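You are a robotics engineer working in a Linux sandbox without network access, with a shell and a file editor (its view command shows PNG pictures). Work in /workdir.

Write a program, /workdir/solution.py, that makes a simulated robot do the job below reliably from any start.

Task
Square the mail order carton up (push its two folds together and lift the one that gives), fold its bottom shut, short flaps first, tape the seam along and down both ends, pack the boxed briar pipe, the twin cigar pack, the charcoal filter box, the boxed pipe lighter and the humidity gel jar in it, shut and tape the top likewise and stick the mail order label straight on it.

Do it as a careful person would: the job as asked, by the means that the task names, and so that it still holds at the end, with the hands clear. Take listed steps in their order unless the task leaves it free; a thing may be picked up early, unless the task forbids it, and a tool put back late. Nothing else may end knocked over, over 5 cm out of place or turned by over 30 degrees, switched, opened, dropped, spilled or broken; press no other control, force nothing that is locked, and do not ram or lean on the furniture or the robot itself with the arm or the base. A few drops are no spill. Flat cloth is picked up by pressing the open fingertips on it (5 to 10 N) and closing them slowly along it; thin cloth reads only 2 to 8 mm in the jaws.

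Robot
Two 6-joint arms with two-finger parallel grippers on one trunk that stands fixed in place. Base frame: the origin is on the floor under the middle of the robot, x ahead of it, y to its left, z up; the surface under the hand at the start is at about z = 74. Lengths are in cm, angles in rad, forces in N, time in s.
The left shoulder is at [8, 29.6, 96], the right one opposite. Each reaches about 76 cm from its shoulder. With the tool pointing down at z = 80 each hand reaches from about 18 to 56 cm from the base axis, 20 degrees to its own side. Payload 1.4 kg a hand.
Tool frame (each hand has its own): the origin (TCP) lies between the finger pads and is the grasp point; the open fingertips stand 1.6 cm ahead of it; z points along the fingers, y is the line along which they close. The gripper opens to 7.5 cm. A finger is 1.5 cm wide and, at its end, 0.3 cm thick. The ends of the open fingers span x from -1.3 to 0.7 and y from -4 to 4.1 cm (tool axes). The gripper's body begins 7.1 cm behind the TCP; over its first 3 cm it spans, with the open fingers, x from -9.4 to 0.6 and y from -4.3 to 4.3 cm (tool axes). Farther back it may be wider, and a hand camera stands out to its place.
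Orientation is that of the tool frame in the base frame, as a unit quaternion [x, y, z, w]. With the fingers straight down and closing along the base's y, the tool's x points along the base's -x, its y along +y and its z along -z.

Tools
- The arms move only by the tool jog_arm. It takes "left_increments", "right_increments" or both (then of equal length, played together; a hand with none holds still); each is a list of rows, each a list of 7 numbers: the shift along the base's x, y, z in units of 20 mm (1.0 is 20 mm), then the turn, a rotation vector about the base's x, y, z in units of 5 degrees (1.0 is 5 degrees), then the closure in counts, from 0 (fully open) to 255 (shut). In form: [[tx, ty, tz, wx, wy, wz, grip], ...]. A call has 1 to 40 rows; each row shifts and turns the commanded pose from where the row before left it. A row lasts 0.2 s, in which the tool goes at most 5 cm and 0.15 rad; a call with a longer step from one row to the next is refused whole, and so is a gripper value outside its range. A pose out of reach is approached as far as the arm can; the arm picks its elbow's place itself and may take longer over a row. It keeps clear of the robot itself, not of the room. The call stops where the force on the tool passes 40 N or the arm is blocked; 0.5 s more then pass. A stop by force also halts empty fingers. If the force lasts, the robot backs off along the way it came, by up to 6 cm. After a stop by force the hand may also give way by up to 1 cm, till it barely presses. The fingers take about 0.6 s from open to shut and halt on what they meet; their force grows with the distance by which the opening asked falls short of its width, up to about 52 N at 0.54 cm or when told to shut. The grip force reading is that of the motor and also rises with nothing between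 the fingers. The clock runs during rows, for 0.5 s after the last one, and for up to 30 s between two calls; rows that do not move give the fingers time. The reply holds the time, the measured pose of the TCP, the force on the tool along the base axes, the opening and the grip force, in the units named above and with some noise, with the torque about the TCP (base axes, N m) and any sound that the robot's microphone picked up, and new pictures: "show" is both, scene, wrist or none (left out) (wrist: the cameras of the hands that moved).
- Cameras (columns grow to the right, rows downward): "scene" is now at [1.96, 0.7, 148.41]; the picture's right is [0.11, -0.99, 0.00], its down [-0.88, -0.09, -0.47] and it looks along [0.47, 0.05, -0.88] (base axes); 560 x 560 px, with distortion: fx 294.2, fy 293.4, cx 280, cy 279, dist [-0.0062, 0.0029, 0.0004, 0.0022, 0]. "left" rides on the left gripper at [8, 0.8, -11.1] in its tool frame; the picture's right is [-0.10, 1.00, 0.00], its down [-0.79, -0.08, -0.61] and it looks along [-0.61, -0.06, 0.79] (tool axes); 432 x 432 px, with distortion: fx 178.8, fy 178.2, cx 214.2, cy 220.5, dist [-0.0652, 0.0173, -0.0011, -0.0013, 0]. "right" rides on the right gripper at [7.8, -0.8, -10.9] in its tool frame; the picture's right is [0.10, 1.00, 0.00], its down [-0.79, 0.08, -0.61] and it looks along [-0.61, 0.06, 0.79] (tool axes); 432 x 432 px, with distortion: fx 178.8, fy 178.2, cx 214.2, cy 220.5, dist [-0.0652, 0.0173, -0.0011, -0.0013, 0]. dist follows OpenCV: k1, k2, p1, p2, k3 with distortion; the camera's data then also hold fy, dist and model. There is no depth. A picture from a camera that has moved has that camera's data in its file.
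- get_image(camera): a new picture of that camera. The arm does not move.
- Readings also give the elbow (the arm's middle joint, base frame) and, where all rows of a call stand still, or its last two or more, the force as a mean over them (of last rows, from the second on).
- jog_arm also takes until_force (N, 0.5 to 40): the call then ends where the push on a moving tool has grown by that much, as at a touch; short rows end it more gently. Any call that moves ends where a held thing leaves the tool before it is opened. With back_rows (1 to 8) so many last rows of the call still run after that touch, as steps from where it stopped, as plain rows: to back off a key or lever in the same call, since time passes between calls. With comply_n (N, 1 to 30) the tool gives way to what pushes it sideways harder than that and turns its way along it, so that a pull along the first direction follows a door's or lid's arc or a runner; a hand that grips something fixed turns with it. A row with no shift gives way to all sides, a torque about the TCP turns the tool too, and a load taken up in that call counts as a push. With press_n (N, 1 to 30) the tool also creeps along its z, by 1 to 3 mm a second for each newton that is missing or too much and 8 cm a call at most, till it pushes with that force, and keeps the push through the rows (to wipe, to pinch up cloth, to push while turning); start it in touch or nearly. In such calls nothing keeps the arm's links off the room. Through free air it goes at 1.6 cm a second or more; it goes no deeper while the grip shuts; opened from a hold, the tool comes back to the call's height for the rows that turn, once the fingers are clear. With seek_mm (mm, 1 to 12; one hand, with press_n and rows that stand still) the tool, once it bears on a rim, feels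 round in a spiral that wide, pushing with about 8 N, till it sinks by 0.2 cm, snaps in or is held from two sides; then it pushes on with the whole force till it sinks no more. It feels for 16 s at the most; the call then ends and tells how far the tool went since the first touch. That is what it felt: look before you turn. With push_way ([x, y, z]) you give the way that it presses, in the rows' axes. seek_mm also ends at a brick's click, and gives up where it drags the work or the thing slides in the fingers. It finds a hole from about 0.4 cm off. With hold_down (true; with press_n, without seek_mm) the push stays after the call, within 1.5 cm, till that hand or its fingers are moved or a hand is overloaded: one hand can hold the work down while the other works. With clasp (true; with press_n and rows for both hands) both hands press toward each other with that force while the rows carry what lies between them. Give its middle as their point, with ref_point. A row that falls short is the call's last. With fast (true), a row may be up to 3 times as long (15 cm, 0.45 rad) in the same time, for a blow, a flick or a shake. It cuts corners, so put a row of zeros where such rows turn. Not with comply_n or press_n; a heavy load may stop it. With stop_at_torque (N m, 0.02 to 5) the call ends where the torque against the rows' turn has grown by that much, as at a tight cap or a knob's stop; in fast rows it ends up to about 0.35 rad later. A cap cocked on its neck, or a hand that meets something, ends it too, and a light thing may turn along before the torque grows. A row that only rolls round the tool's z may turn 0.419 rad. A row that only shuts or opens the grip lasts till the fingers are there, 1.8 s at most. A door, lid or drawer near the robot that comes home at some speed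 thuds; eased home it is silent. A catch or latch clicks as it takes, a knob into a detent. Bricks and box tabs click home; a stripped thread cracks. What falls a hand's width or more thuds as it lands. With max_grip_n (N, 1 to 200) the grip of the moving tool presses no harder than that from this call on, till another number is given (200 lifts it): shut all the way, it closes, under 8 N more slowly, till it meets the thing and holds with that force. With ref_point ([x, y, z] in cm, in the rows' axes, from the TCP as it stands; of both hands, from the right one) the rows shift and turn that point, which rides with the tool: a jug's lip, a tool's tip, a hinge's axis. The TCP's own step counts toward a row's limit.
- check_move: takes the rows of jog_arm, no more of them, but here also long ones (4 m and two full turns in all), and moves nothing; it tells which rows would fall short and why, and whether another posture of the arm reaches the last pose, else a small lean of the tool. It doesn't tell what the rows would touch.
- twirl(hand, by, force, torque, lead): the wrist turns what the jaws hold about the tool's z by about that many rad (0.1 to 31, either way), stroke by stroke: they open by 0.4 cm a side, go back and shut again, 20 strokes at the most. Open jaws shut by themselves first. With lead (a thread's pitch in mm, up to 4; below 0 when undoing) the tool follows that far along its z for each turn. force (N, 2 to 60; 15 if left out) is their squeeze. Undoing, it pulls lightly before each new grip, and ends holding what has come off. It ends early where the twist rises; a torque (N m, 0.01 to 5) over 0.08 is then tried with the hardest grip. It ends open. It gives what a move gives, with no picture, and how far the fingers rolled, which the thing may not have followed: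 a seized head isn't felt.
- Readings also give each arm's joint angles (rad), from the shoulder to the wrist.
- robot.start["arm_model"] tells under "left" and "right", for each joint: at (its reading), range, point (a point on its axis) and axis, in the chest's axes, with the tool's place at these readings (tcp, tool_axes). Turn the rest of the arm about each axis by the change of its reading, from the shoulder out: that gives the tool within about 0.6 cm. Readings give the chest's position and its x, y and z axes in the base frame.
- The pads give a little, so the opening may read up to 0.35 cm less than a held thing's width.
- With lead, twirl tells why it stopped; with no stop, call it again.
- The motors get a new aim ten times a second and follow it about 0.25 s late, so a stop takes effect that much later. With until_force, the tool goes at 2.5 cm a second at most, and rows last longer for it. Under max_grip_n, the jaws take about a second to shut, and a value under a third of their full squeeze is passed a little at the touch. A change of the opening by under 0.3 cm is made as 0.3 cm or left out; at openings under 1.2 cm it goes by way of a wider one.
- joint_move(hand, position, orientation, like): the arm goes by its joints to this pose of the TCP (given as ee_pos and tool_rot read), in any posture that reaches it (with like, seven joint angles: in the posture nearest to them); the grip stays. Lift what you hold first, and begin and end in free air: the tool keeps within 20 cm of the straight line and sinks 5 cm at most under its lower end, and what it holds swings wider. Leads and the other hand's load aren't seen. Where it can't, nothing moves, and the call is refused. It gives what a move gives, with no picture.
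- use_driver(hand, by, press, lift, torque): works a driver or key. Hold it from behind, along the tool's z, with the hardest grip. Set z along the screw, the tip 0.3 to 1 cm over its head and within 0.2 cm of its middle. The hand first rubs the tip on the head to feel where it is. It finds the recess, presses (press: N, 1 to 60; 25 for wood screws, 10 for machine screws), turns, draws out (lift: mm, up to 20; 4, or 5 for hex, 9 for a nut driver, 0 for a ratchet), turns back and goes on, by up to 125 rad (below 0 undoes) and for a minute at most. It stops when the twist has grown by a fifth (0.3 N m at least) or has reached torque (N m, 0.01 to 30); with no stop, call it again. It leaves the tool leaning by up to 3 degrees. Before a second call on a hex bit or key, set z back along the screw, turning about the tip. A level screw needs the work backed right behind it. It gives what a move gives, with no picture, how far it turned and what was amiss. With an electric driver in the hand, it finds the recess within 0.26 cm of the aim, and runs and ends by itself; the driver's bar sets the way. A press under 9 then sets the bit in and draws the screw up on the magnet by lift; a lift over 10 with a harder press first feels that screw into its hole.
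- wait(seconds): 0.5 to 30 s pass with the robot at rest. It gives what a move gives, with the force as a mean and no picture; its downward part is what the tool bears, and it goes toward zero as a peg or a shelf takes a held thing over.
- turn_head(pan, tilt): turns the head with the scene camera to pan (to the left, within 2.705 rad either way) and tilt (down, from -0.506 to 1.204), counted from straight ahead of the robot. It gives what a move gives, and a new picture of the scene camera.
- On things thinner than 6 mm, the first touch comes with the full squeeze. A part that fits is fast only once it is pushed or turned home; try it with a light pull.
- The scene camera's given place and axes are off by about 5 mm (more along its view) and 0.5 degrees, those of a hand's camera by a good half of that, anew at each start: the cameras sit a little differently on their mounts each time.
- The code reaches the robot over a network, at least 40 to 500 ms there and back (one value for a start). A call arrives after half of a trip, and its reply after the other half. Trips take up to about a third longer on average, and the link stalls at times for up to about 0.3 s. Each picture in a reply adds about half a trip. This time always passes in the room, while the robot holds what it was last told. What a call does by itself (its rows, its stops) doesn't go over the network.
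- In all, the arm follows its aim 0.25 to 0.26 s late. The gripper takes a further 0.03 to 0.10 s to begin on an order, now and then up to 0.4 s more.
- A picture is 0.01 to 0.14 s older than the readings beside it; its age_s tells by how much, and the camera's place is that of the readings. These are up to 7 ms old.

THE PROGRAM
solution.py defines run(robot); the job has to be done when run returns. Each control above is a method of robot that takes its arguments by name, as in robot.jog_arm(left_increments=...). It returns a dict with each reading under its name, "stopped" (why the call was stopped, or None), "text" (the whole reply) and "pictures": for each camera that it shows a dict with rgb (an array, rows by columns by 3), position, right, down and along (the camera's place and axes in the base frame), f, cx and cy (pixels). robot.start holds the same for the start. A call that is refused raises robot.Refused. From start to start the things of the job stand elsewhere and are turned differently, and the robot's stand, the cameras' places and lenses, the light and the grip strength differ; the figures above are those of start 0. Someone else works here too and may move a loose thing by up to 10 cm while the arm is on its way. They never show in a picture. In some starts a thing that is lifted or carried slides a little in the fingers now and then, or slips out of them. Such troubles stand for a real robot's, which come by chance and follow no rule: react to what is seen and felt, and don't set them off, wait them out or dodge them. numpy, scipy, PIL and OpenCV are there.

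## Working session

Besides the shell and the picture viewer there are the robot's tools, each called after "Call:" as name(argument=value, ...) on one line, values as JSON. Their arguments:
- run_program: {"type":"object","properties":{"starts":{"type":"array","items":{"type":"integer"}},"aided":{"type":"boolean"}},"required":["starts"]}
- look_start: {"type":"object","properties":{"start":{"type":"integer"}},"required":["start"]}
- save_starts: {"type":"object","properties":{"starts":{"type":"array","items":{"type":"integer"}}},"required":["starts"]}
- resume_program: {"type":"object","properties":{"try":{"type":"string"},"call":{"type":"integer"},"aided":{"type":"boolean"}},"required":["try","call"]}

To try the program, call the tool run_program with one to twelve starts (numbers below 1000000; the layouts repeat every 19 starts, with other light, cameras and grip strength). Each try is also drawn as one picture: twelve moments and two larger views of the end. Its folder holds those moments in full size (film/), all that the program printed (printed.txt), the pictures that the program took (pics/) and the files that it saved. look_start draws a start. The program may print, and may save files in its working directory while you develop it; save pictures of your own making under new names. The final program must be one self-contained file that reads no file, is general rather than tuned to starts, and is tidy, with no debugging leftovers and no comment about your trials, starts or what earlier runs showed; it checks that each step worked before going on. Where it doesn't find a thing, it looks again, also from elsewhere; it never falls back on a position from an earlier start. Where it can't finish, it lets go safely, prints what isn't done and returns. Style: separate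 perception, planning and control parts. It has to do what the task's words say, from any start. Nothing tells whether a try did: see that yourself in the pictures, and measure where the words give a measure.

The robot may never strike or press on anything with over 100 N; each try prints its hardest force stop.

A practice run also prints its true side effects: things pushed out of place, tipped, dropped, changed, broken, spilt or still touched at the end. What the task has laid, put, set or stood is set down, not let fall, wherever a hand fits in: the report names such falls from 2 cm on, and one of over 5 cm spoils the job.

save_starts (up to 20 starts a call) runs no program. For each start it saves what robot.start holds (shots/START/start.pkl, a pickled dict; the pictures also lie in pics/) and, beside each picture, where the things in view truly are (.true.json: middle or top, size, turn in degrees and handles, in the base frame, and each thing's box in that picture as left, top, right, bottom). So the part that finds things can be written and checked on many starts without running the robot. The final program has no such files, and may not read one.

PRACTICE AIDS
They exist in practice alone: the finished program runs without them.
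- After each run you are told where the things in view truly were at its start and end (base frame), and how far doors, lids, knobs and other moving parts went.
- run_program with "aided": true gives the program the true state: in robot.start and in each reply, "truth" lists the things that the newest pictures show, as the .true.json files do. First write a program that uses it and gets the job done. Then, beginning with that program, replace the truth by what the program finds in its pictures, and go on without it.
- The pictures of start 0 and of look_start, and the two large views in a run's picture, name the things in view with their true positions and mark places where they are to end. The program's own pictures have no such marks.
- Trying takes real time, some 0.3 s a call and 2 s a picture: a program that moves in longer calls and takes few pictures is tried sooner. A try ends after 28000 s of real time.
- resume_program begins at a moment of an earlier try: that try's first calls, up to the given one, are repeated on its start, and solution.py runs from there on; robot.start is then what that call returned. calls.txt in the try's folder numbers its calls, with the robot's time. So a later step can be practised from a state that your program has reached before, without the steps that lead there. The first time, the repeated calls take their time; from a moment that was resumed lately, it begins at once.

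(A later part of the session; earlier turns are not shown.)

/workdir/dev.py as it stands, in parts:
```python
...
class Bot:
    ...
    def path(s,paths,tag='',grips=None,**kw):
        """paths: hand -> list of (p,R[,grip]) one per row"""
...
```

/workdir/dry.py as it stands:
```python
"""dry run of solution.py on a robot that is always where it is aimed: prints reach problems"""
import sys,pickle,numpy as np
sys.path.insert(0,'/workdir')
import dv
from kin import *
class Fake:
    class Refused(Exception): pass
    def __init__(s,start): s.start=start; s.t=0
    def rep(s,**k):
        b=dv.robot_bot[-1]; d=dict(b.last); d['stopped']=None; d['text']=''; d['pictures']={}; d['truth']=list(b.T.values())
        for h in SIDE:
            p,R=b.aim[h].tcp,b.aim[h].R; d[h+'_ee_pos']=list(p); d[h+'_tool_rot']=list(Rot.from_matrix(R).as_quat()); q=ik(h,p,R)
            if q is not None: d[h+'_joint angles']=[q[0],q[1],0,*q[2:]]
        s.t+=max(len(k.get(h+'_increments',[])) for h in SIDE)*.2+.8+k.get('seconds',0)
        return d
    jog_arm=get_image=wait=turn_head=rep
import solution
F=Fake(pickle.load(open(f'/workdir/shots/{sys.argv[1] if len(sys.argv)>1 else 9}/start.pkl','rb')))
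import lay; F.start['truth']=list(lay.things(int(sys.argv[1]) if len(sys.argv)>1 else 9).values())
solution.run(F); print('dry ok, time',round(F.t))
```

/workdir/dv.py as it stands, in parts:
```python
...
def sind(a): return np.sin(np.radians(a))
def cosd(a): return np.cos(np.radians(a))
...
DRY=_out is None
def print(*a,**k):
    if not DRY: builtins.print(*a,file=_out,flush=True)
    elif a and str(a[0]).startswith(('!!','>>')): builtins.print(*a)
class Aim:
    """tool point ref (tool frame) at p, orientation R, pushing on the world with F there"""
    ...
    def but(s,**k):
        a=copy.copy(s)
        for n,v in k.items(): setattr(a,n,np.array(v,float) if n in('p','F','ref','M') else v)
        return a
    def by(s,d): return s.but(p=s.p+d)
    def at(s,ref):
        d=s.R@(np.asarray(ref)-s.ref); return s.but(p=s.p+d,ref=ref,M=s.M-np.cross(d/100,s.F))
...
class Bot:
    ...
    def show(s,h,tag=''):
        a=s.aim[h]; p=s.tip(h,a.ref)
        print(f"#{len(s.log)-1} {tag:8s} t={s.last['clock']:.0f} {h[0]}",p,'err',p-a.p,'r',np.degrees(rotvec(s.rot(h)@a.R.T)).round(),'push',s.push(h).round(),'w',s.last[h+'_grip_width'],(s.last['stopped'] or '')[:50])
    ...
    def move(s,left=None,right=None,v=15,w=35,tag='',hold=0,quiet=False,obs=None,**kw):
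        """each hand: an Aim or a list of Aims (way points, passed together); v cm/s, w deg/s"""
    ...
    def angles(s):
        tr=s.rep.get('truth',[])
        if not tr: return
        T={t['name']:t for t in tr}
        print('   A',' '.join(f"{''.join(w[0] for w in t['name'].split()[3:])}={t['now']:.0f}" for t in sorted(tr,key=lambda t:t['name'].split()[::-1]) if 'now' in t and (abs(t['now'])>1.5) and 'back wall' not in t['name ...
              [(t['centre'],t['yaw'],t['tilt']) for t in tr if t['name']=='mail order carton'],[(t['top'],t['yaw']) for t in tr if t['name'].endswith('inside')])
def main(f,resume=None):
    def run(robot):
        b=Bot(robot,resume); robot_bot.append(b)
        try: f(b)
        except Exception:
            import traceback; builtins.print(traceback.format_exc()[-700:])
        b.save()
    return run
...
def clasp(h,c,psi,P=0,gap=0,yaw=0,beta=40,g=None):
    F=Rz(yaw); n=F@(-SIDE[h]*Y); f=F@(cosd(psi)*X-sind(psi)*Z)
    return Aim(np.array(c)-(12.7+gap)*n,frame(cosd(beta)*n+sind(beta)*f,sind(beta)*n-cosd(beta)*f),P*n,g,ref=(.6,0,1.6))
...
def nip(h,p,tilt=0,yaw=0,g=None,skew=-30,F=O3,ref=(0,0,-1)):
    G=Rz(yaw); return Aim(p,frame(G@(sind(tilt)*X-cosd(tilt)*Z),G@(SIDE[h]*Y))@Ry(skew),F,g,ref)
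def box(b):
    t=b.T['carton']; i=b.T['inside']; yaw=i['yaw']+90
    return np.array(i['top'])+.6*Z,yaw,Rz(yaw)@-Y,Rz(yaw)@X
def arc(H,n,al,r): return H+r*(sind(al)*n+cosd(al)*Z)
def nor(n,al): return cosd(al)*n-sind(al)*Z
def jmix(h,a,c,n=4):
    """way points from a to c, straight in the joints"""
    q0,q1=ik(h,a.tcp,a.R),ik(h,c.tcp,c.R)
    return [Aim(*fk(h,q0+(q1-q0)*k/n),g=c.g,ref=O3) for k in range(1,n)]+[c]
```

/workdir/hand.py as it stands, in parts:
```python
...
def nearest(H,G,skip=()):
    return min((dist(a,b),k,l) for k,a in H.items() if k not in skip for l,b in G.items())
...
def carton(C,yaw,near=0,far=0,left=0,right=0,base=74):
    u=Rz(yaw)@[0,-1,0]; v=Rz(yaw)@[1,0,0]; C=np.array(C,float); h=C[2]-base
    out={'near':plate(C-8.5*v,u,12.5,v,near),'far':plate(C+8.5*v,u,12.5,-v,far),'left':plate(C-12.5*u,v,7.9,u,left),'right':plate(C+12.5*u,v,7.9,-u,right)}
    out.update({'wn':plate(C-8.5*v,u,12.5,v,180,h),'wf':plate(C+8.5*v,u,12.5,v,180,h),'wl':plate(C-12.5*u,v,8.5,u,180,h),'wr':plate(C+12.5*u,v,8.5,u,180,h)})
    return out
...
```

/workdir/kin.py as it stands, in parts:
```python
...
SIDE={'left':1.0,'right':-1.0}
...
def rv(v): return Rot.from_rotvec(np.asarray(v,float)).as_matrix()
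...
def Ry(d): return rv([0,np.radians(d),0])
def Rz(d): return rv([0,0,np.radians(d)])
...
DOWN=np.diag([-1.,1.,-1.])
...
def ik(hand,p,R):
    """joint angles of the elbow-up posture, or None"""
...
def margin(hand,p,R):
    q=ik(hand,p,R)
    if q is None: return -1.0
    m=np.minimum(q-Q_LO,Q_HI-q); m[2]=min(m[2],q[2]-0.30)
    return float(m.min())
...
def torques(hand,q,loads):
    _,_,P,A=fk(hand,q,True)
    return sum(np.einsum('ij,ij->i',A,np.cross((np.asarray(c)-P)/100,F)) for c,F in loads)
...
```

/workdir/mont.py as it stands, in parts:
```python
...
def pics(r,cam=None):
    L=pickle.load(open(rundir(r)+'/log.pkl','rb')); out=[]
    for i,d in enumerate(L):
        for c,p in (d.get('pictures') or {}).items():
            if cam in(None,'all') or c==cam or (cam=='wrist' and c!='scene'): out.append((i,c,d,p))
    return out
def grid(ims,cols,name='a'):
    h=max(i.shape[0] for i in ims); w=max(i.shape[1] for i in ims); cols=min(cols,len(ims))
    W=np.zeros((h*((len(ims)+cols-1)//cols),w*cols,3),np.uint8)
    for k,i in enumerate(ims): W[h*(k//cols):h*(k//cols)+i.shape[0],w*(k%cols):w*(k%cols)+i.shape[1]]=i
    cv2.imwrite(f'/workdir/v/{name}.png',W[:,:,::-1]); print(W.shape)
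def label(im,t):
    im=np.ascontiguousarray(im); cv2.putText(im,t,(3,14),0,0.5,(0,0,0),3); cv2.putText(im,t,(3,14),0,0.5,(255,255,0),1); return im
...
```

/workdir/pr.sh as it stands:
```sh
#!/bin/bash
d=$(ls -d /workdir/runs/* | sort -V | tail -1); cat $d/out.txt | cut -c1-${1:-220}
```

View /workdir/v/a.png

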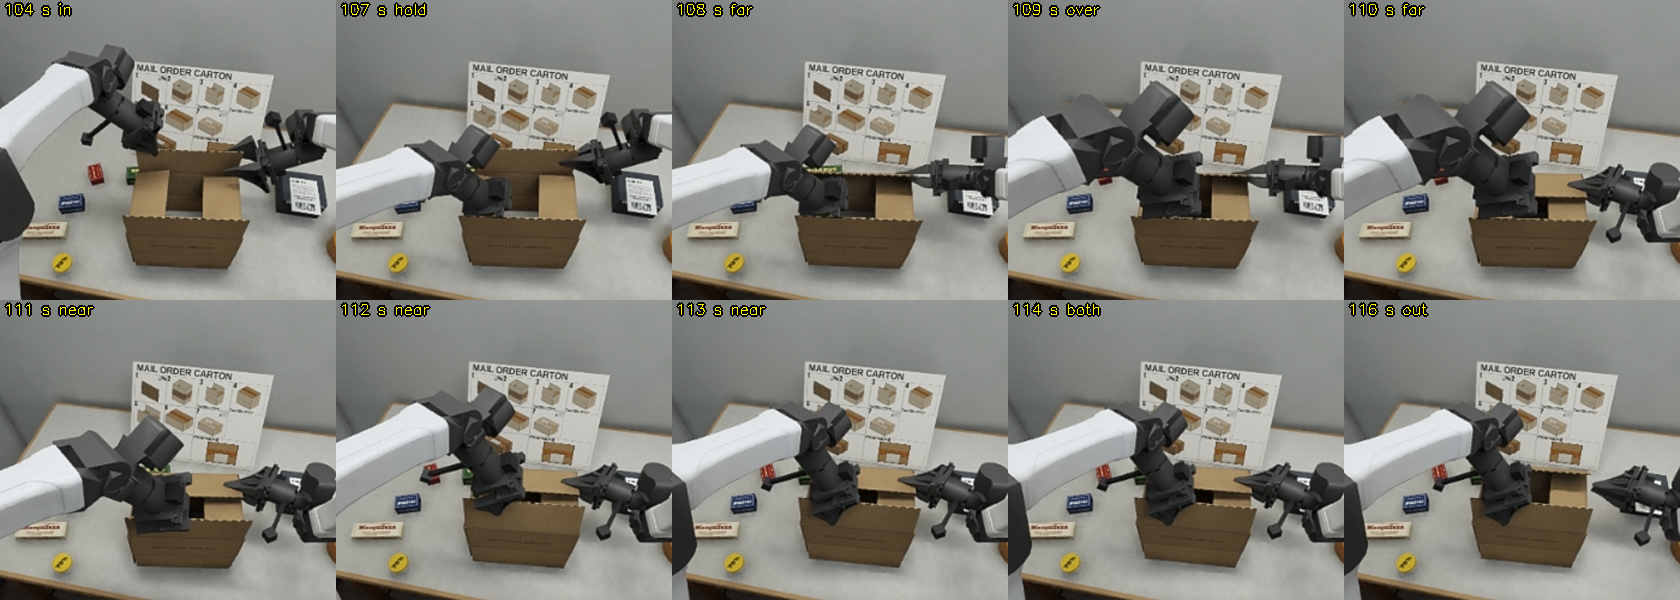

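```bash
cd /workdir; cat > wr.py <<'EOF'
import sys,pickle,glob; from dv import *; from builtins import print
np.set_printoptions(precision=2)
def L(r): return pickle.load(open(glob.glob(f'/workdir/runs/{r:03d}_*')[0]+'/log.pkl','rb'))
def wrench(d,h,c,sF=50,sM=5):
    """force and moment about c that hand h exerts"""
    q=q6(d[h+'_joint angles']); qc=ik(h,*d['cmd'][h]); tau=(qc-q)*KP; A=fk(h,q,True)[3]
    J=np.c_[np.array([torques(h,q,[(c,e)]) for e in np.eye(3)]).T,A]; W=1/np.array([.6,.8,.8,.15,.12,.1])
    N=np.vstack([J*W[:,None],np.diag([1/sF]*3+[1/sM]*3)]); x=np.linalg.lstsq(N,np.r_[tau*W,np.zeros(6)],rcond=None)[0]
    return x[:3],x[3:],np.sqrt(np.diag(np.linalg.inv(N.T@N)))[3:],tau
if __name__=='__main__':
    l=L(34)
    for k in(105,107,108,109,110,111,112,113):
        H=np.array([46.7,-12,92.9]); print(k,l[k]['tag'],*wrench(l[k],'right',H),l[k]['right_moment'])
    for k in (111,112,113): print(k,*wrench(l[k],'left',np.array([31,3,92.9])))
    l=L(32)
    for k in(107,108,109): print(k,l[k]['tag'],*wrench(l[k],'right',np.array([46.7,-10,92.9])))
EOF
python3 wr.py
```

```text
105 shut [-4.42  0.67  1.  ] [-0.08 -0.53 -1.44] [0.35 0.88 1.73] [-0.37 -0.84  0.42  0.19 -0.1   0.19] [0.09, -0.28, 0.01]
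107 hold [-4.56 -0.01  0.88] [-0.02 -0.59 -1.19] [0.35 0.88 1.73] [-0.37 -0.84  0.42  0.16 -0.1   0.03] [0.01, -0.16, 0.02]
108 far [-3.73 -1.99 -4.06] [ 0.01 -0.67 -0.24] [0.68 0.59 1.14] [-0.38  1.04  1.71  0.28  0.39 -0.47] [-0.39, 0.22, -0.15]
109 over [-3.74 -1.49 -4.06] [-0.04 -0.67 -0.28] [0.68 0.6  1.14] [-0.22  1.04  1.71  0.28  0.41 -0.47] [-0.13, 0.18, -0.08]
110 far [ -1.52   0.24 -11.35] [ 2.1  -1.75 -0.39] [1.18 0.58 0.67] [-0.02  2.8   1.67  0.16  0.09 -0.54] [-0.92, 0.64, 0.18]
111 near [ -1.52   0.24 -11.35] [ 2.1  -1.75 -0.39] [1.18 0.58 0.67] [-0.02  2.8   1.67  0.16  0.09 -0.54] [-0.79, 0.54, 0.14]
112 near [-6.17 -0.37 -9.56] [ 1.36 -1.42  0.05] [1.13 0.58 0.68] [ 1.01  2.56  2.76  0.35 -1.02 -0.59] [-1.19, 0.64, -0.53]
113 near [ -1.9   -0.36 -10.16] [ 1.58 -1.45  0.35] [1.1  0.58 0.68] [ 0.54  2.64  1.75  0.29 -0.6  -0.56] [-0.84, 0.54, -0.56]
111 [-4.83  7.93 -4.66] [-2.85 -1.82 -0.07] [1.15 1.09 0.2 ] [-0.62 -1.54  1.17 -0.04 -0.1   0.02]
112 [19.49 -4.49  1.27] [ 2.01  4.11 -1.57] [1.06 1.15 0.47] [-2.58  3.66 -1.34 -0.99  0.73 -0.51]
113 [ -0.06   5.42 -15.45] [-2.24 -0.71  0.9 ] [0.88 1.03 0.58] [-2.25  3.41  2.93 -1.13  0.65 -0.28]
107 hold [ 0.51  0.53 -1.14] [ 0.12  0.08 -0.09] [0.8  1.84 0.92] [ 0.02  0.51  0.21 -0.09 -0.09  0.07]
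108 far [-2.27  1.08 -8.39] [ 0.62 -1.58 -0.11] [0.68 1.06 0.42] [ 0.79  1.97  2.77  0.57 -0.3   0.03]
109 near [-2.85  0.81 -8.16] [ 0.66 -1.65 -0.11] [0.68 1.06 0.42] [ 0.79  1.81  2.77  0.57 -0.3   0.03]
```

```bash
cd /workdir
cat > t1.py <<'EOF'
from dv import *; import hand; from builtins import print
for C,yaw in(((38.3,-1),0),((40,-8),0),((40,-8),10),((44,-14),15),((42,-6),30),((44,-22),0)):
 for z in(92.7,84.5):
  C=np.array([*C[:2],z]); u=Rz(yaw)@-Y; v=Rz(yaw)@X
  for beta in(-10,0,15,30):
   print(C,yaw,beta,end=': ')
   for al in(0,30,50,70):
    a=nip('left',arc(C-8.5*v-11.2*u+.2*Z,v,al,6.),-al,yaw,skew=beta-90,ref=O3); Hh=hand.H('left',a); K=hand.carton(C,yaw,far=75)
    print(round(margin('left',a.tcp,a.R),2),round(hand.nearest(Hh,{k:K[k] for k in('wl','wn','far')})[0],1),end=' | ')
   print()
EOF
python3 t1.py
```

```text
[38.3 -1.  92.7] 0 -10: -1.09 4.0 | -0.69 3.9 | -0.45 2.5 | -0.23 0.2 | 
[38.3 -1.  92.7] 0 0: 0.1 4.0 | 0.07 4.1 | 0.06 2.8 | 0.06 0.0 | 
[38.3 -1.  92.7] 0 15: 0.29 4.3 | 0.19 4.6 | 0.14 2.8 | -0.24 0.0 | 
[38.3 -1.  92.7] 0 30: 0.57 4.4 | 0.3 4.1 | -0.11 2.7 | -0.54 0.0 | 
[38.3 -1.  84.5] 0 -10: -1.44 4.1 | -1.02 3.9 | -0.76 2.5 | -0.52 0.2 | 
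[38.3 -1.  84.5] 0 0: -0.13 4.0 | -0.05 4.3 | -0.06 2.8 | -0.11 0.0 | 
[38.3 -1.  84.5] 0 15: 0.29 4.0 | 0.19 4.5 | 0.14 2.8 | -0.03 0.0 | 
[38.3 -1.  84.5] 0 30: 0.57 4.4 | 0.42 4.2 | 0.15 2.7 | -0.34 0.0 | 
[40.  -8.  92.7] 0 -10: -0.37 4.0 | -0.22 3.9 | -0.12 2.5 | -0.02 0.2 | 
[40.  -8.  92.7] 0 0: 0.34 4.0 | 0.28 4.1 | 0.26 2.8 | 0.25 0.0 | 
[40.  -8.  92.7] 0 15: 0.47 4.3 | 0.28 4.6 | 0.17 2.8 | 0.07 0.0 | 
[40.  -8.  92.7] 0 30: 0.69 4.4 | 0.43 4.1 | 0.22 2.7 | -0.39 0.0 | 
[40.  -8.  84.5] 0 -10: -0.76 4.3 | -0.55 3.9 | -0.42 2.5 | -0.29 0.2 | 
[40.  -8.  84.5] 0 0: -0.03 4.0 | 0.04 4.3 | 0.03 2.8 | -0.0 0.0 | 
[40.  -8.  84.5] 0 15: 0.47 4.0 | 0.28 4.5 | 0.17 2.8 | 0.07 0.0 | 
[40.  -8.  84.5] 0 30: 0.69 4.4 | 0.43 4.2 | 0.3 2.7 | -0.18 0.0 | 
[40.  -8.  92.7] 10 -10: -0.17 4.0 | -0.14 3.9 | -0.11 2.5 | -0.08 0.2 | 
[40.  -8.  92.7] 10 0: 0.32 4.0 | 0.37 4.1 | 0.27 2.8 | 0.15 0.0 | 
[40.  -8.  92.7] 10 15: 0.53 4.3 | 0.47 4.6 | 0.33 2.8 | 0.23 0.0 | 
[40.  -8.  92.7] 10 30: 0.79 4.4 | 0.52 4.1 | 0.32 2.7 | 0.14 0.0 | 
[40.  -8.  84.5] 10 -10: -0.69 4.3 | -0.56 3.9 | -0.48 2.5 | -0.41 0.2 | 
[40.  -8.  84.5] 10 0: -0.13 4.0 | -0.08 4.3 | -0.11 2.8 | -0.16 0.0 | 
[40.  -8.  84.5] 10 15: 0.36 4.0 | 0.47 4.5 | 0.33 2.8 | 0.23 0.0 | 
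[40.  -8.  84.5] 10 30: 0.57 4.4 | 0.52 4.2 | 0.32 2.7 | 0.14 0.0 | 
[ 44.  -14.   92.7] 15 -10: 0.0 4.0 | 0.03 3.9 | 0.05 2.5 | 0.06 0.2 | 
[ 44.  -14.   92.7] 15 0: 0.45 4.0 | 0.42 4.1 | 0.35 2.8 | 0.25 0.0 | 
[ 44.  -14.   92.7] 15 15: 0.73 4.3 | 0.69 4.6 | 0.54 2.8 | 0.44 0.0 | 
[ 44.  -14.   92.7] 15 30: 1.0 4.4 | 0.67 4.1 | 0.43 2.7 | 0.24 0.0 | 
[ 44.  -14.   84.5] 15 -10: -0.39 4.3 | -0.31 3.9 | -0.26 2.5 | -0.22 0.2 | 
[ 44.  -14.   84.5] 15 0: 0.03 4.0 | 0.06 4.3 | 0.03 2.8 | -0.02 0.0 | 
[ 44.  -14.   84.5] 15 15: 0.58 4.0 | 0.69 4.5 | 0.54 2.8 | 0.39 0.0 | 
[ 44.  -14.   84.5] 15 30: 0.8 4.4 | 0.67 4.2 | 0.43 2.7 | 0.24 0.0 | 
[42.  -6.  92.7] 30 -10: -0.06 4.0 | -0.09 3.9 | -0.14 2.5 | -0.2 0.2 | 
[42.  -6.  92.7] 30 0: 0.24 4.0 | 0.27 4.1 | 0.19 2.8 | 0.01 0.0 | 
[42.  -6.  92.7] 30 15: 0.45 4.3 | 0.48 4.6 | 0.48 2.8 | 0.37 0.0 | 
[42.  -6.  92.7] 30 30: 0.72 4.4 | 0.77 4.1 | 0.58 2.7 | 0.37 0.0 | 
[42.  -6.  84.5] 30 -10: -0.69 4.3 | -0.66 3.9 | -0.64 2.5 | -0.63 0.2 | 
[42.  -6.  84.5] 30 0: -0.2 4.0 | -0.24 4.3 | -0.32 2.8 | -0.42 0.0 | 
[42.  -6.  84.5] 30 15: 0.27 4.0 | 0.35 4.5 | 0.27 2.8 | -0.02 0.0 | 
[42.  -6.  84.5] 30 30: 0.5 4.4 | 0.58 4.2 | 0.58 2.7 | 0.37 0.0 | 
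[ 44.  -22.   92.7] 0 -10: 0.09 4.0 | 0.18 3.9 | 0.24 2.5 | 0.3 0.2 | 
[ 44.  -22.   92.7] 0 0: 0.55 4.0 | 0.57 4.1 | 0.54 2.8 | 0.51 0.0 | 
[ 44.  -22.   92.7] 0 15: 0.72 4.3 | 0.49 4.6 | 0.36 2.8 | 0.27 0.0 | 
[ 44.  -22.   92.7] 0 30: 0.86 4.4 | 0.53 4.1 | 0.33 2.7 | 0.11 0.0 | 
[ 44.  -22.   84.5] 0 -10: -0.18 4.3 | -0.06 3.9 | 0.02 2.5 | 0.1 0.2 | 
[ 44.  -22.   84.5] 0 0: 0.25 4.0 | 0.32 4.3 | 0.33 2.8 | 0.31 0.0 | 
[ 44.  -22.   84.5] 0 15: 0.72 4.0 | 0.49 4.5 | 0.36 2.8 | 0.27 0.0 | 
[ 44.  -22.   84.5] 0 30: 0.86 4.4 | 0.53 4.2 | 0.33 2.7 | 0.15 0.0 | 
```

```bash
cd /workdir; cat > solution.py <<'EOF'
import sys; sys.path.insert(0,'/workdir')
from dv import *; import hand
def f(b):
    C=np.array([38.2,-1.0,92.7]); yaw=0; u=-Y; v=X
    def far(al,g=None,D=0,out=0,up=0):
        a=Aim(arc(C+8.5*v+11.2*u+.2*Z,-v,al,6.5),clasp('right',O3,90-al,yaw=yaw,beta=25).R,-D*Z,g,ref=O3,M=(D>0)*.05*(8.5-6.5*sind(al))*u)
        return a.by(out*u+up*Z)
    W=[far(50),far(45,up=1.5)]; C=np.array([39,-7.5,92.7]); yaw=4; u=Rz(yaw)@-Y; v=Rz(yaw)@X
    b.move(b.aim['left'].by(2*Z),W+[far(45,up=1.5),far(50),far(80,D=5)],v=6,tag='carry',show='scene'); b.angles()
    if not DRY: C,yaw,u,v=box(b)
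    def near(al,g=None,D=0,out=0,up=0):
        return nip('left',arc(C-8.5*v-11.2*u+.2*Z,v,al,6.3),-al,yaw,g,skew=-73,F=-D*Z,ref=O3).but(M=-(D>0)*.05*(8.5-6.3*sind(al))*u).by(-out*u+up*Z)
    K=hand.carton(C,yaw,left=90,right=90,far=75)
    b.move([near(0,60,out=3,up=8),near(0,out=5)],tag='to',obs=K); b.move(near(0),tag='in',show='scene')
    b.move(near(0,255),hold=4,tag='shut')
    b.move([near(12,D=4),near(40,D=5),near(62,D=5)],v=5,tag='near',show='scene'); b.angles()
    b.move([near(35),near(33,150)],v=6,hold=2,quiet=True)
    HN=C-8.5*v-6*u+.2*Z
    def N(al,P,r=6.5,d=0,g=80):
        w=7.5*(1-g/255)
        return nip('left',arc(HN,v,al,r)-d*nor(v,al),0,yaw,g,skew=-35,F=P*nor(v,al),ref=(0,-w/2,1.6))
    b.move([near(33,out=5),near(10,out=4,up=6),N(25,0,10,1.5),N(32,0,7,1.5)],tag='fork',show='scene'); b.angles()
    b.move([N(32,1,7),N(45,5,7),N(58,9,6.8),N(75,10,6.4)],v=6,tag='near',show='scene'); b.angles()
    a=N(90,10,6).at(TIP); b.move([N(85,10,6.1),a.but(F=-20*Z,M=O3)],[far(80,D=5),far(80,D=0)],v=6,tag='both',show='scene'); b.angles()
    b.move(right=far(80,210),hold=3,quiet=True)
    b.move(right=far(80,out=6),v=6,tag='out',show='scene'); b.angles(); b.show('left')
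run=main(f,(34,111))
EOF
python3 dry.py
```

```text
!! margin out right 4 5 0.05 [ 42.3 -24.5  94. ] [-0.32, 0.52, 2.07, 0.1, 0.08, 0.61]
dry ok, time 28
```

Call:
resume_program(try="runs/034_start9", call=111, aided=true)

```text
start 9: the program ran to its end; ended at 470 s after 11 calls; force stops 0; side effects: wc carton back bottom is still touched; wc carton front bottom is still touched; wc carton right bottom is still touched; picture: runs/035_start9/film.png
truly, at the start (base frame, cm): mail order carton middle [37.0, 3.4, 74.2], turned -98.0 degrees; boxed briar pipe middle [58.5, 10.2, 75.9], turned -84.0 degrees; mail order carton inside top [32.6, 4.0, 82.8], turned -98.0 degrees; twin cigar pack middle [38.0, 39.1, 75.3], turned -84.0 degrees; charcoal filter box middle [46.7, 32.5, 75.7], turned 101.0 degrees; boxed pipe lighter middle [58.4, 27.5, 75.4], turned 21.0 degrees; humidity gel jar middle [27.9, 29.9, 75.9], turned -30.0 degrees; mail order label middle [48.9, -35.1, 81.5], turned -98.0 degrees; red tape gun middle [32.0, -47.0, 76.9], turned 2.0 degrees; label feeder middle [51.5, -35.4, 77.7], turned -98.0 degrees; mail order carton right wall middle [34.2, -17.4, 74.5], turned to 2.0 degrees (shut 90.0, open 0.0); mail order carton right bottom flap middle [25.2, -16.2, 74.5], turned to -0.0 degrees (shut 90.0, open 0.0); mail order carton back wall middle [34.7, -13.4, 75.2], turned to 178.0 degrees (shut 90.0, open 0.0); mail order carton back bottom flap middle [25.4, -12.1, 75.2], turned to 0.0 degrees (shut 90.0, open 0.0); mail order carton back top flap middle [44.0, -14.7, 75.2], turned to 0.0 degrees (shut 90.0, open 0.0)
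truly, at the end (base frame, cm): mail order carton middle [30.4, -10.2, 87.6], turned -91.0 degrees; boxed briar pipe middle [58.5, 10.2, 75.9], turned -84.0 degrees; mail order carton inside top [39.0, -10.3, 92.1], turned -91.0 degrees; twin cigar pack middle [37.5, 38.9, 75.3], turned -86.0 degrees; charcoal filter box middle [46.7, 32.5, 75.7], turned 101.0 degrees; boxed pipe lighter middle [58.4, 27.5, 75.4], turned 21.0 degrees; humidity gel jar middle [27.9, 29.9, 75.9], turned -30.0 degrees; mail order label middle [48.9, -35.1, 81.5], turned -98.0 degrees; mail order carton left bottom flap middle [39.0, -2.3, 92.4], turned to 89.5 degrees (shut 90.0, open 0.0); mail order carton right bottom flap middle [39.1, -19.1, 91.9], turned to 95.5 degrees (shut 90.0, open 0.0); mail order carton right wall middle [38.9, -23.3, 87.6], turned to 87.7 degrees (shut 90.0, open 0.0); mail order carton front bottom flap middle [34.6, -10.3, 93.4], turned to 80.5 degrees (shut 90.0, open 0.0); mail order carton left wall middle [39.2, 2.0, 87.6], turned to 87.7 degrees (shut 90.0, open 0.0); mail order carton back bottom flap middle [43.5, -11.0, 93.6], turned to 78.0 degrees (shut 90.0, open 0.0); mail order carton back wall middle [47.7, -11.1, 87.6], turned to 92.3 degrees (shut 90.0, open 0.0); mail order carton right top flap middle [38.9, -23.3, 78.7], turned to 0.8 degrees (shut 90.0, open 0.0)
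truly, parts that move: mail order carton right wall turns from 90 (shut) to 0 (open) degrees: 2 at the start, 2 to 87.9 on the way, 87.7 at the end; mail order carton right bottom flap turns from 90 (shut) to 0 (open) degrees: -0 at the start, -0 to 97.3 on the way, 95.5 at the end; mail order carton back wall turns from 90 (shut) to 0 (open) degrees: 178 at the start, 92.1 to 178 on the way, 92.3 at the end; mail order carton back bottom flap turns from 90 (shut) to 0 (open) degrees: 0 at the start, -1.3 to 78 on the way, 78 at the end; mail order carton back top flap turns from 90 (shut) to 0 (open) degrees: 0 at the start, 0 to 2.6 on the way, 2.6 at the end; mail order carton left bottom flap turns from 90 (shut) to 0 (open) degrees: 74.2 at the start, 74.2 to 101.6 on the way, 89.5 at the end; mail order carton front bottom flap turns from 90 (shut) to 0 (open) degrees: -1.1 at the start, -1.5 to 80.5 on the way, 80.5 at the end; mail order carton left wall turns from 90 (shut) to 0 (open) degrees: 87.7 at the start, 87.7 to 87.9 on the way, 87.7 at the end
```

```bash
cd /workdir; ./pr.sh 170; python3 mont.py last scene 4 1.3 140,130,440,380 -8:
```

```text
#112 carry    t=446 l [ 28.2   2.7 100.9] err [ 0.  -0.3 -0.5] r [ 0.  0. -0.] push [-1.  1.  3.] w 5.17 
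#112 carry    t=446 r [ 42.1 -18.5  94.5] err [0.2 0.  0.5] r [0. 1. 0.] push [-0. -1. -6.] w 0.29 
   A bbf=75 lbf=88 rbf=92 btf=2 lw=88 rw=88 [([29.9, -8.6, 87.8], -84.0, 90)] [([38.5, -7.7, 92.2], -84.0)]
#113 to       t=449 l [28.5  7.4 99.4] err [ 0.2 -0.2  0.1] r [ 1. -1.  1.] push [-1.  3.  2.] w 5.76 
#114 in       t=450 l [28.6  2.5 99.1] err [-0.3 -0.1 -0.2] r [ 1. -0.  0.] push [-1.  2.  2.] w 5.76 
#115 shut     t=452 l [28.7  2.5 99.3] err [-0.2 -0.1 -0. ] r [ 1. -0.  0.] push [-1.  2.  2.] w 0.26 
#116 near     t=455 l [33.7  3.1 95.4] err [-0.7 -0.  -0.6] r [ 1.  1. -1.] push [ 2. -1. -1.] w 0.26 
   A bbf=75 fbf=64 lbf=89 rbf=93 lw=88 rw=88 [([30.0, -8.6, 87.8], -84.0, 90)] [([38.7, -7.7, 92.2], -84.0)]
#118 fork     t=461 l [32.  -2.4 99.5] err [ 0.2 -0.1 -0.3] r [ 0. -0. -0.] push [-0.  0.  1.] w 5.17 
   A bbf=75 fbf=31 lbf=88 rbf=93 lw=88 rw=88 [([30.1, -8.5, 87.8], -84.0, 90)] [([38.7, -7.7, 92.2], -84.0)]
#119 near     t=464 l [36.3 -1.6 95. ] err [0.7 0.4 0.3] r [ 2. -3.  1.] push [  1.  -2. -10.] w 5.15 
   A bbf=75 fbf=76 lbf=89 rbf=93 lw=88 rw=88 [([30.6, -8.3, 87.6], -85.0, 90)] [([39.3, -7.6, 92.1], -85.0)]
#120 both     t=466 l [38.4 -1.3 93.9] err [0.5 0.4 0.9] r [ 2. -3.  0.] push [  0.  -3. -23.] w 5.13 
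#120 both     t=466 r [ 42.8 -18.6  94.4] err [1.  0.1 0.3] r [-1.  0. -3.] push [-4. -2.  0.] w 0.26 
   A bbf=76 fbf=78 lbf=90 rbf=95 lw=88 rw=88 [([30.9, -8.3, 87.6], -85.0, 90)] [([39.5, -7.6, 92.1], -85.0)]
!! margin out right 4 5 0.04 [ 42.4 -24.6  94.1] [-0.32, 0.6, 1.88, 0.61, 0.07, 0.21]
#122 out      t=470 r [ 42.  -22.6  95.2] err [-0.4  2.   1.1] r [ 1. -2.  3.] push [-11. -14.  -3.] w 1.25 
   A bbf=78 fbf=80 lbf=90 rbf=96 lw=88 rw=88 [([30.4, -10.2, 87.6], -91.0, 90)] [([39.0, -10.3, 92.1], -91.0)]
#122          t=470 l [38.6 -3.8 94.3] err [ 0.7 -2.1  1.3] r [-3. -4. -3.] push [ -0.   2. -19.] w 5.17 
(650, 1560, 3)
```

View /workdir/v/a.png

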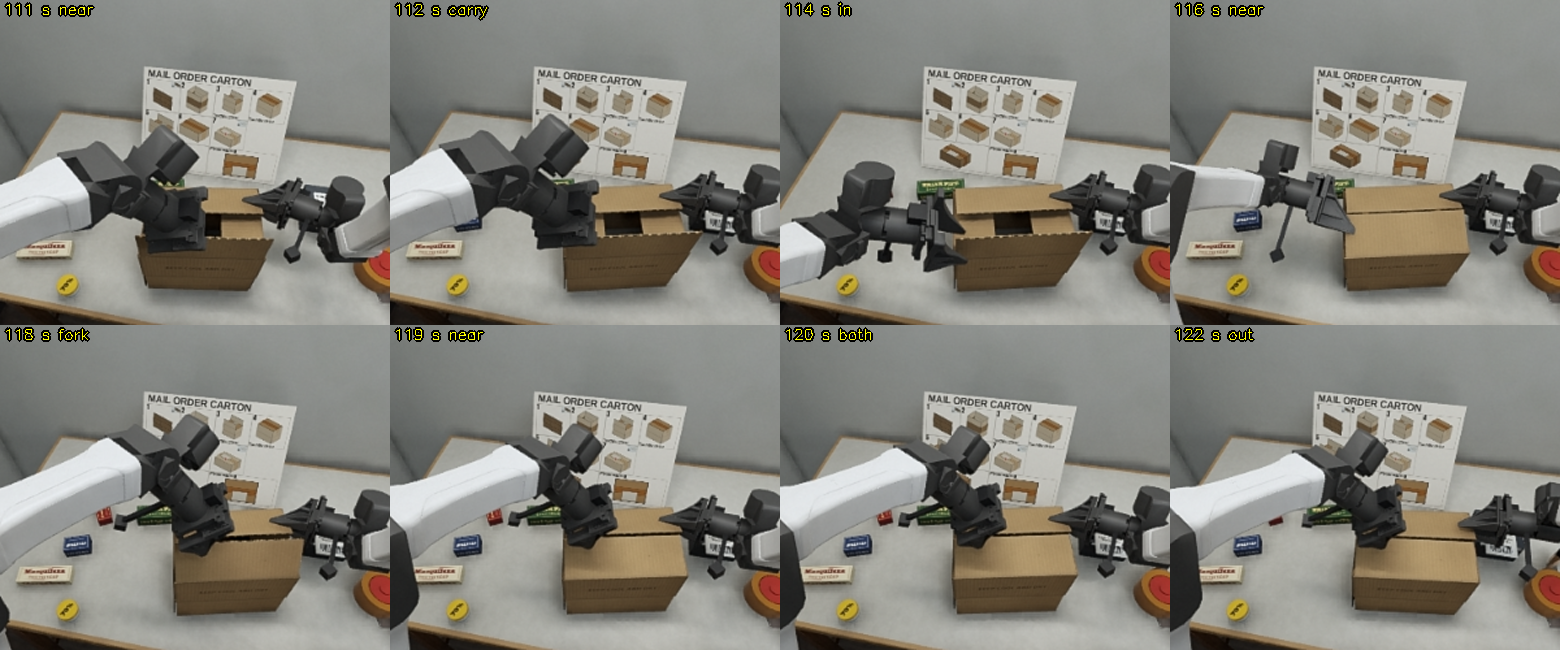

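```bash
cd /workdir
python3 - <<'EOF'
from mont import *
for r in range(7,17):
    try: print(r,[(i,c[0],d['tag']) for i,c,d,p in pics(r)][-14:])
    except Exception as e: print(r,e)
EOF
```

```text
7 [Errno 2] No such file or directory: '/workdir/runs/007_start9/log.pkl'
8 [(10, 's', 'push'), (10, 'r', 'push'), (10, 'l', 'push'), (11, 's', 'a20'), (13, 's', 'a60'), (14, 's', 'arc90'), (15, 's', 'arc105'), (19, 's', 'arc150'), (22, 's', 'arc105'), (23, 's', 'arc90'), (26, 's', '')]
9 [(19, 's', 'arc120'), (35, 's', '')]
10 [(0, 's', 'start'), (0, 'r', 'start'), (0, 'l', 'start'), (1, 'r', ''), (1, 'l', ''), (3, 'r', ''), (4, 'r', 'jaw'), (5, 's', ''), (5, 'r', ''), (7, 's', ''), (7, 'r', '')]
11 [(12, 'l', 'above'), (14, 'l', 'z82'), (16, 'l', 'z80'), (18, 'l', 'z78'), (20, 'l', 'z76'), (22, 'l', 'draw1'), (24, 'l', 'draw2'), (26, 'l', 'draw3'), (28, 'l', 'draw4'), (29, 's', ''), (31, 'l', 'up4'), (33, 'l', 'up8'), (35, 'l', 'up12'), (36, 's', '')]
12 [(7, 's', ''), (7, 'r', ''), (13, 'l', 'z80'), (15, 'l', 'z77'), (17, 'l', 'z75'), (19, 'l', 'draw1'), (21, 'l', 'draw2'), (23, 'l', 'draw3'), (25, 'l', 'draw4'), (26, 's', ''), (28, 'l', 'up4'), (30, 'l', 'up8'), (32, 'l', 'up12'), (33, 's', '')]
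13 [(7, 's', ''), (7, 'r', ''), (12, 'l', 'air'), (14, 'l', 'F0'), (16, 'l', 'F6'), (18, 'l', 'F12'), (20, 'l', 'F18'), (23, 'l', 'draw1'), (25, 'l', 'draw2'), (27, 'l', 'draw3'), (29, 'l', 'draw4'), (31, 'l', 'up0'), (33, 'l', 'up4'), (34, 's', '')]
14 [(7, 's', ''), (7, 'r', ''), (12, 'l', 'F0'), (14, 'l', 'F12'), (17, 'l', 'draw1'), (19, 'l', 'draw2'), (21, 'l', 'draw3'), (23, 'l', 'up0'), (25, 'l', 'up4'), (27, 'l', 'up8'), (28, 's', '')]
15 [(7, 's', ''), (7, 'r', ''), (12, 'l', 'F0'), (14, 'l', 'F12'), (17, 'l', 'draw1'), (19, 'l', 'draw2'), (21, 'l', 'draw3'), (23, 'l', 'up0'), (25, 'l', 'up4'), (27, 'l', 'up8'), (28, 's', '')]
16 [(7, 's', ''), (7, 'r', ''), (13, 'l', '60'), (15, 'l', 'draw'), (17, 'l', 'up'), (21, 'l', '85'), (23, 'l', 'draw'), (25, 'l', 'up'), (29, 'l', '42'), (31, 'l', 'draw'), (33, 'l', 'up')]
```

```bash
cd /workdir; python3 - <<'EOF'
from mont import *
P=pics(10); Q=pics(13); S=pics(16)
sel=[P[3],P[5],P[6],P[8],Q[2],S[5]]
ims=[label(cv2.resize((255*(p['rgb']/255.)**.8).astype(np.uint8),None,fx=1.3,fy=1.3,interpolation=cv2.INTER_CUBIC),f"{i} {c} {d['tag']}") for i,c,d,p in sel]
grid(ims,3)
EOF
cat runs/016_start9/solution.py
```

```text
(1124, 1686, 3)
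import sys; sys.path.insert(0,'/workdir')
from dev import *
def f(b):
    Rg=Ry(-30)@DOWN; pg=np.array([-6.0,-1.7,-0.7])
    t=Rz(200)@[1,0,0]
    def tool(c,phi,F=(0,0,0),lean=-7):
        c=np.array(c,float); o,G=gun_pose(c,t,phi); Q=rv(t*np.radians(lean)); o=c+Q@(o-c); G=Q@G
        return ff('right',o+G@pg,G@Rg,[(o+G@[2.7,.2,0],[0,0,-4.0]),(c,F)])
    RL=Rz(25)@Rx(-55)@DOWN
    b.go('left',tcp(np.array([33,13.5,82.]),RL),RL)
    b.go('left',tcp(np.array([33,13.5,72.]),RL),RL,step=1.5)
    def look(tag):
        b.pic('left',tag); g=b.truth().get('red tape gun'); print('   gun',g and (g['centre'],g['tilt'],g['foot_top_z']),[k for k in b.truth() if 'tape' in k])
    for phi in (60,85,42):
        c=np.array([41,7.5,76.8])
        b.go('right',*tool(c+4*Z,phi)); b.go('right',*tool(c,phi),step=1)
        b.go('right',*tool(c,phi,[0,0,12]),step=1); look(f'{phi}')
        b.go('right',*tool(c+t*8,phi,[0,0,12]),step=0.6); look(f'draw'); 
        b.go('right',*tool(c+t*8+Z*4,phi),step=1); look(f'up')
run=main(f,(10,7))
```

View /workdir/v/a.png

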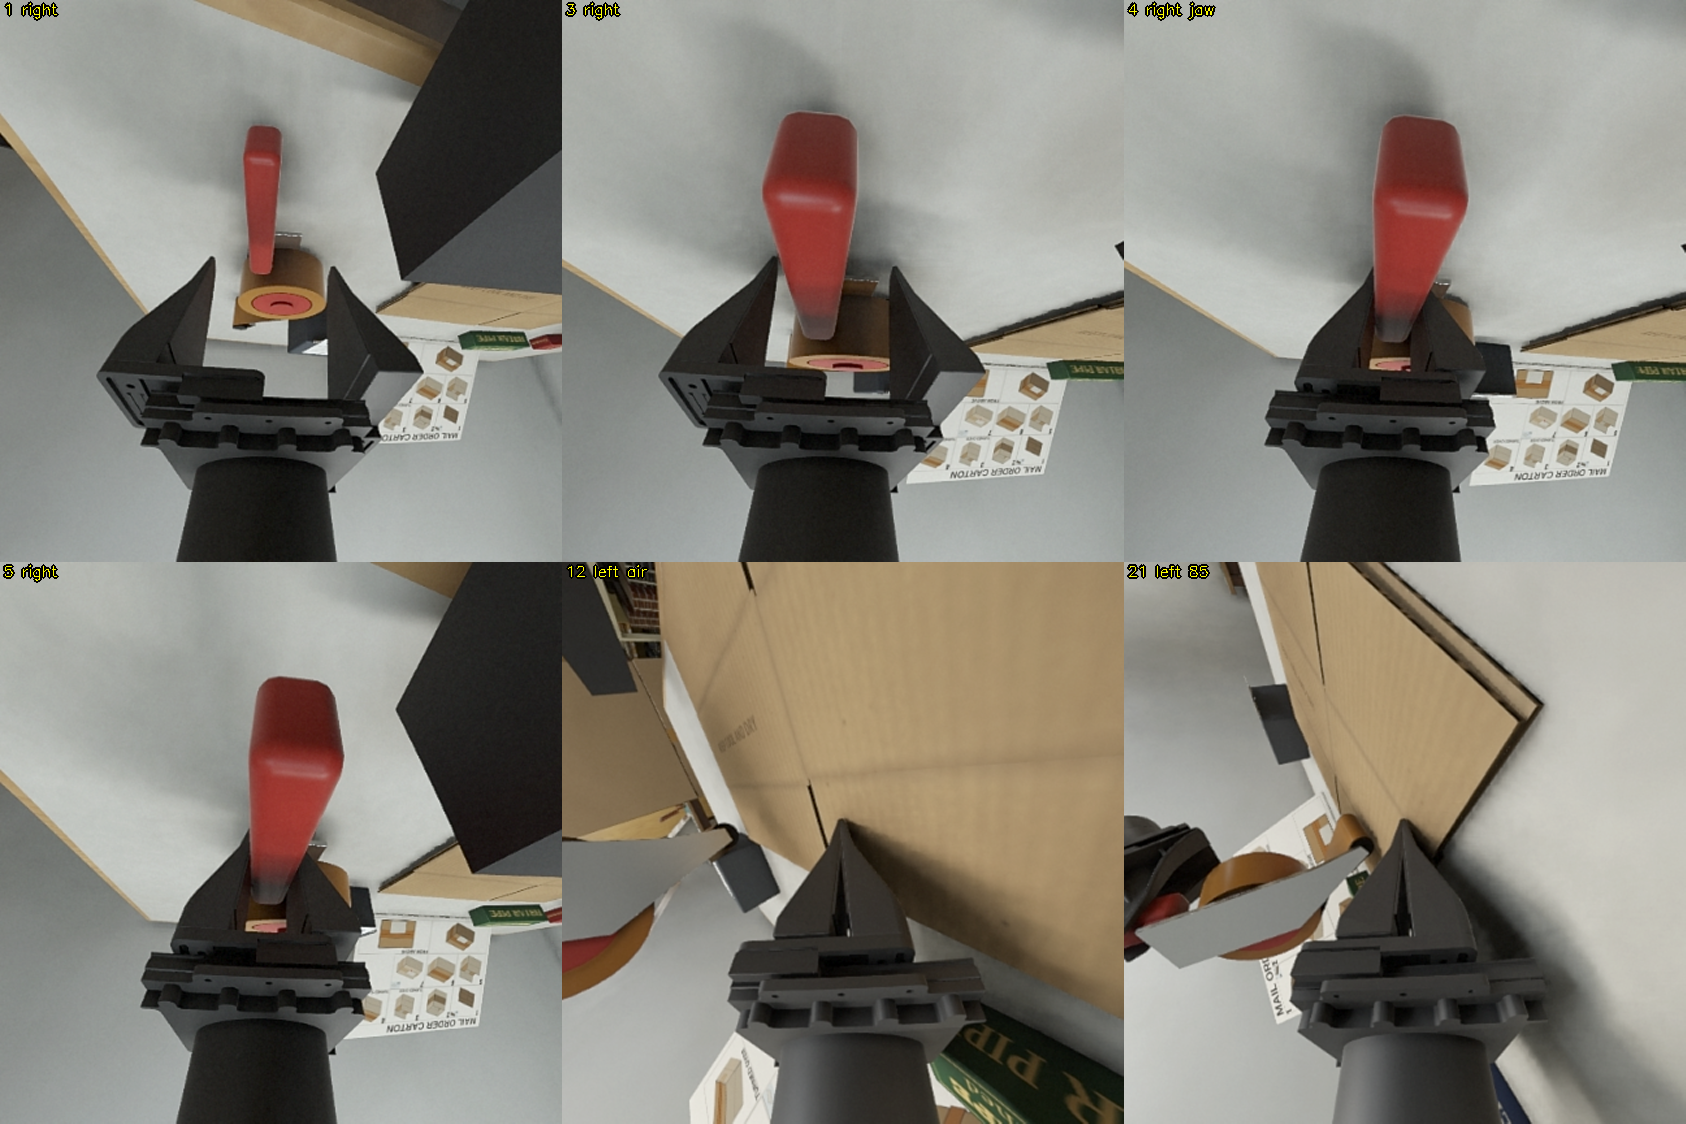

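```bash
cd /workdir; cat >> dv.py <<'EOF'
ROLLER=np.array([14.15,-5.1,0]); GCOM=np.array([2.7,.2,0])
def gunR(t,phi,lean=0):
    T=Rz(t)@X; Xg=-(cosd(phi)*T+sind(phi)*Z); Yg=-sind(phi)*T+cosd(phi)*Z
    return rv(T*np.radians(lean))@np.c_[Xg,Yg,np.cross(Xg,Yg)]
class Grip:
    def __init__(s,flip,tau,hx=-6,hz=-.6): s.R=Ry(-tau)@DOWN@Rz(180*flip); s.p=np.array([hx,-1.7,hz])
    def tool(s,p): return s.R.T@(p-s.p)
    def lying(s,c,yaw,g=None,up=0,back=0):
        G=Rz(yaw); return Aim(np.array([*c[:2],76.9+up])+G@s.p-back*(G@s.R)[:,2],G@s.R,g=g,ref=O3)
    def roller(s,c,t,phi,F=O3,lean=0): return Aim(c,gunR(t,phi,lean)@s.R,F,ref=s.tool(ROLLER))
    @property
    def load(s): return (4.,s.tool(GCOM))
def gun(b):
    t=b.T['red tape gun']; print('   gun',t['centre'],t['yaw'],t['tilt'],t.get('handles'),[k for k in b.T if 'tape' in k and 'gun' not in k]); return np.array(t['centre']),t['yaw']
EOF
cat > solution.py <<'EOF'
import sys; sys.path.insert(0,'/workdir')
from dv import *; import hand
def f(b):
    C=np.array([39.0,-7.6,92.7]); yaw=5.5; u=Rz(yaw)@-Y; v=Rz(yaw)@X
    def far(al,g=None,D=0,out=0,up=0):
        return Aim(arc(C+8.5*v+11.2*u+.2*Z,-v,al,6.5),clasp('right',O3,90-al,yaw=4,beta=25).R,-D*Z,g,ref=O3).by(out*u+up*Z)
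    b.move(right=[far(64),far(60,180)],hold=3,v=5,tag='open')
    b.move(right=[far(60,out=4),far(50,out=5,up=3)],v=8,tag='out',show='scene'); b.angles(); b.show('left')
    a=b.aim['left'].at(TIP); b.move(a.but(p=C-6*u+.5*Z,F=-22*Z,M=O3),v=4,tag='press',show='scene'); b.angles()
    N=Grip(0,30); Fl=Grip(1,10,hx=-6)
    c,gy=np.array([32,-47.]),2
    a=b.aim['right'].by(4*Z+6*u)
    b.move(right=[a,*jmix('right',a,N.lying(c,gy,0,up=10))],tag='over',show='scene'); gun(b)
    b.move(right=N.lying(c,gy),v=8,tag='down',show='wrist')
    b.move(right=N.lying(c,gy,255),hold=5,tag='shut'); b.load['right']=N.load
    c2,gy2=np.array([31,-49.]),28
    b.move(right=[N.lying(c,gy,up=1.5),N.lying(c2,gy2,up=1.5),N.lying(c2,gy2)],v=6,tag='turn'); b.load['right']=None
    b.move(right=N.lying(c2,gy2),quiet=True); b.move(right=N.lying(c2,gy2,0),hold=3,quiet=True)
    a=N.lying(c2,gy2,up=9); b.move(right=a,tag='up',show='scene')
    if not DRY: c2,gy2=gun(b)
    b.move(right=jmix('right',a,Fl.lying(c2,gy2,0,up=9),6),tag='flip',show='both')
    b.move(right=Fl.lying(c2,gy2),v=8,tag='down',show='wrist')
    b.move(right=Fl.lying(c2,gy2,255),hold=5,tag='shut'); b.load['right']=Fl.load
    a=Fl.lying(c2,gy2,up=12); b.move(right=a,v=8,tag='lift',show='both'); gun(b)
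    t=90+yaw
    b.move(right=jmix('right',a,Fl.roller(C+20*u-2*Z,t,105),6),tag='ready',show='both'); gun(b); b.angles()
    if DRY:
        for s,dz,ph in((13.7,-5.5,105),(13.7,0,105),(12,1.6,85),(0,1.6,60),(-12,1.6,40),(-13.7,-6,35),(-13.7,-6,55)):
            a=Fl.roller(C+s*u+dz*Z,t,ph); print('>>',s,ph,round(margin('right',a.tcp,a.R),2),a.tcp,ik('right',a.tcp,a.R))
run=main(f,(35,119))
EOF
python3 dry.py
```

```text
!! margin over right 2 19 -0.12 [ 44.6 -29.4 104.1] [-0.41, 0.71, 1.24, 1.65, 0.31, 0.17]
>> 13.7 105 0.52 [ 41.7 -29.6 105.8] [-0.1 -0.5  2.5 -0.2  1.3  0.2]
>> 13.7 105 0.73 [ 41.7 -29.6 111.3] [-0.1 -0.6  2.3 -0.   1.3  0.2]
>> 12 85 0.89 [ 40.9 -21.1 114.7] [ 0.4 -0.5  2.2  0.1  1.9 -0. ]
>> 0 60 0.49 [ 38.9  -0.4 113.5] [ 1.1  0.1  1.8  0.   2.6 -0.3]
>> -12 40 0.24 [ 37.2  17.6 109.9] [ 1.3  0.9  0.8  0.4  2.9 -0.5]
>> -13.7 35 0.2 [ 36.9  20.6 101. ] [ 1.3  1.1  0.8  0.2  2.9 -0.5]
>> -13.7 55 0.31 [ 37.4  14.8 105.2] [ 1.3  0.7  1.3  0.1  2.8 -0.2]
dry ok, time 41
```

```bash
cd /workdir; sed -i "s/a=b.aim\['right'\].by(4\*Z+6\*u)/a=b.aim['right'].by(6*u-4*X)/" solution.py; python3 dry.py | grep -v ">>"
```

```text
!! margin over right 2 19 -0.0 [ 40.6 -29.4 100.1] [-0.46, 0.64, 1.54, 1.54, 0.33, 0.05]
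dry ok, time 41
```

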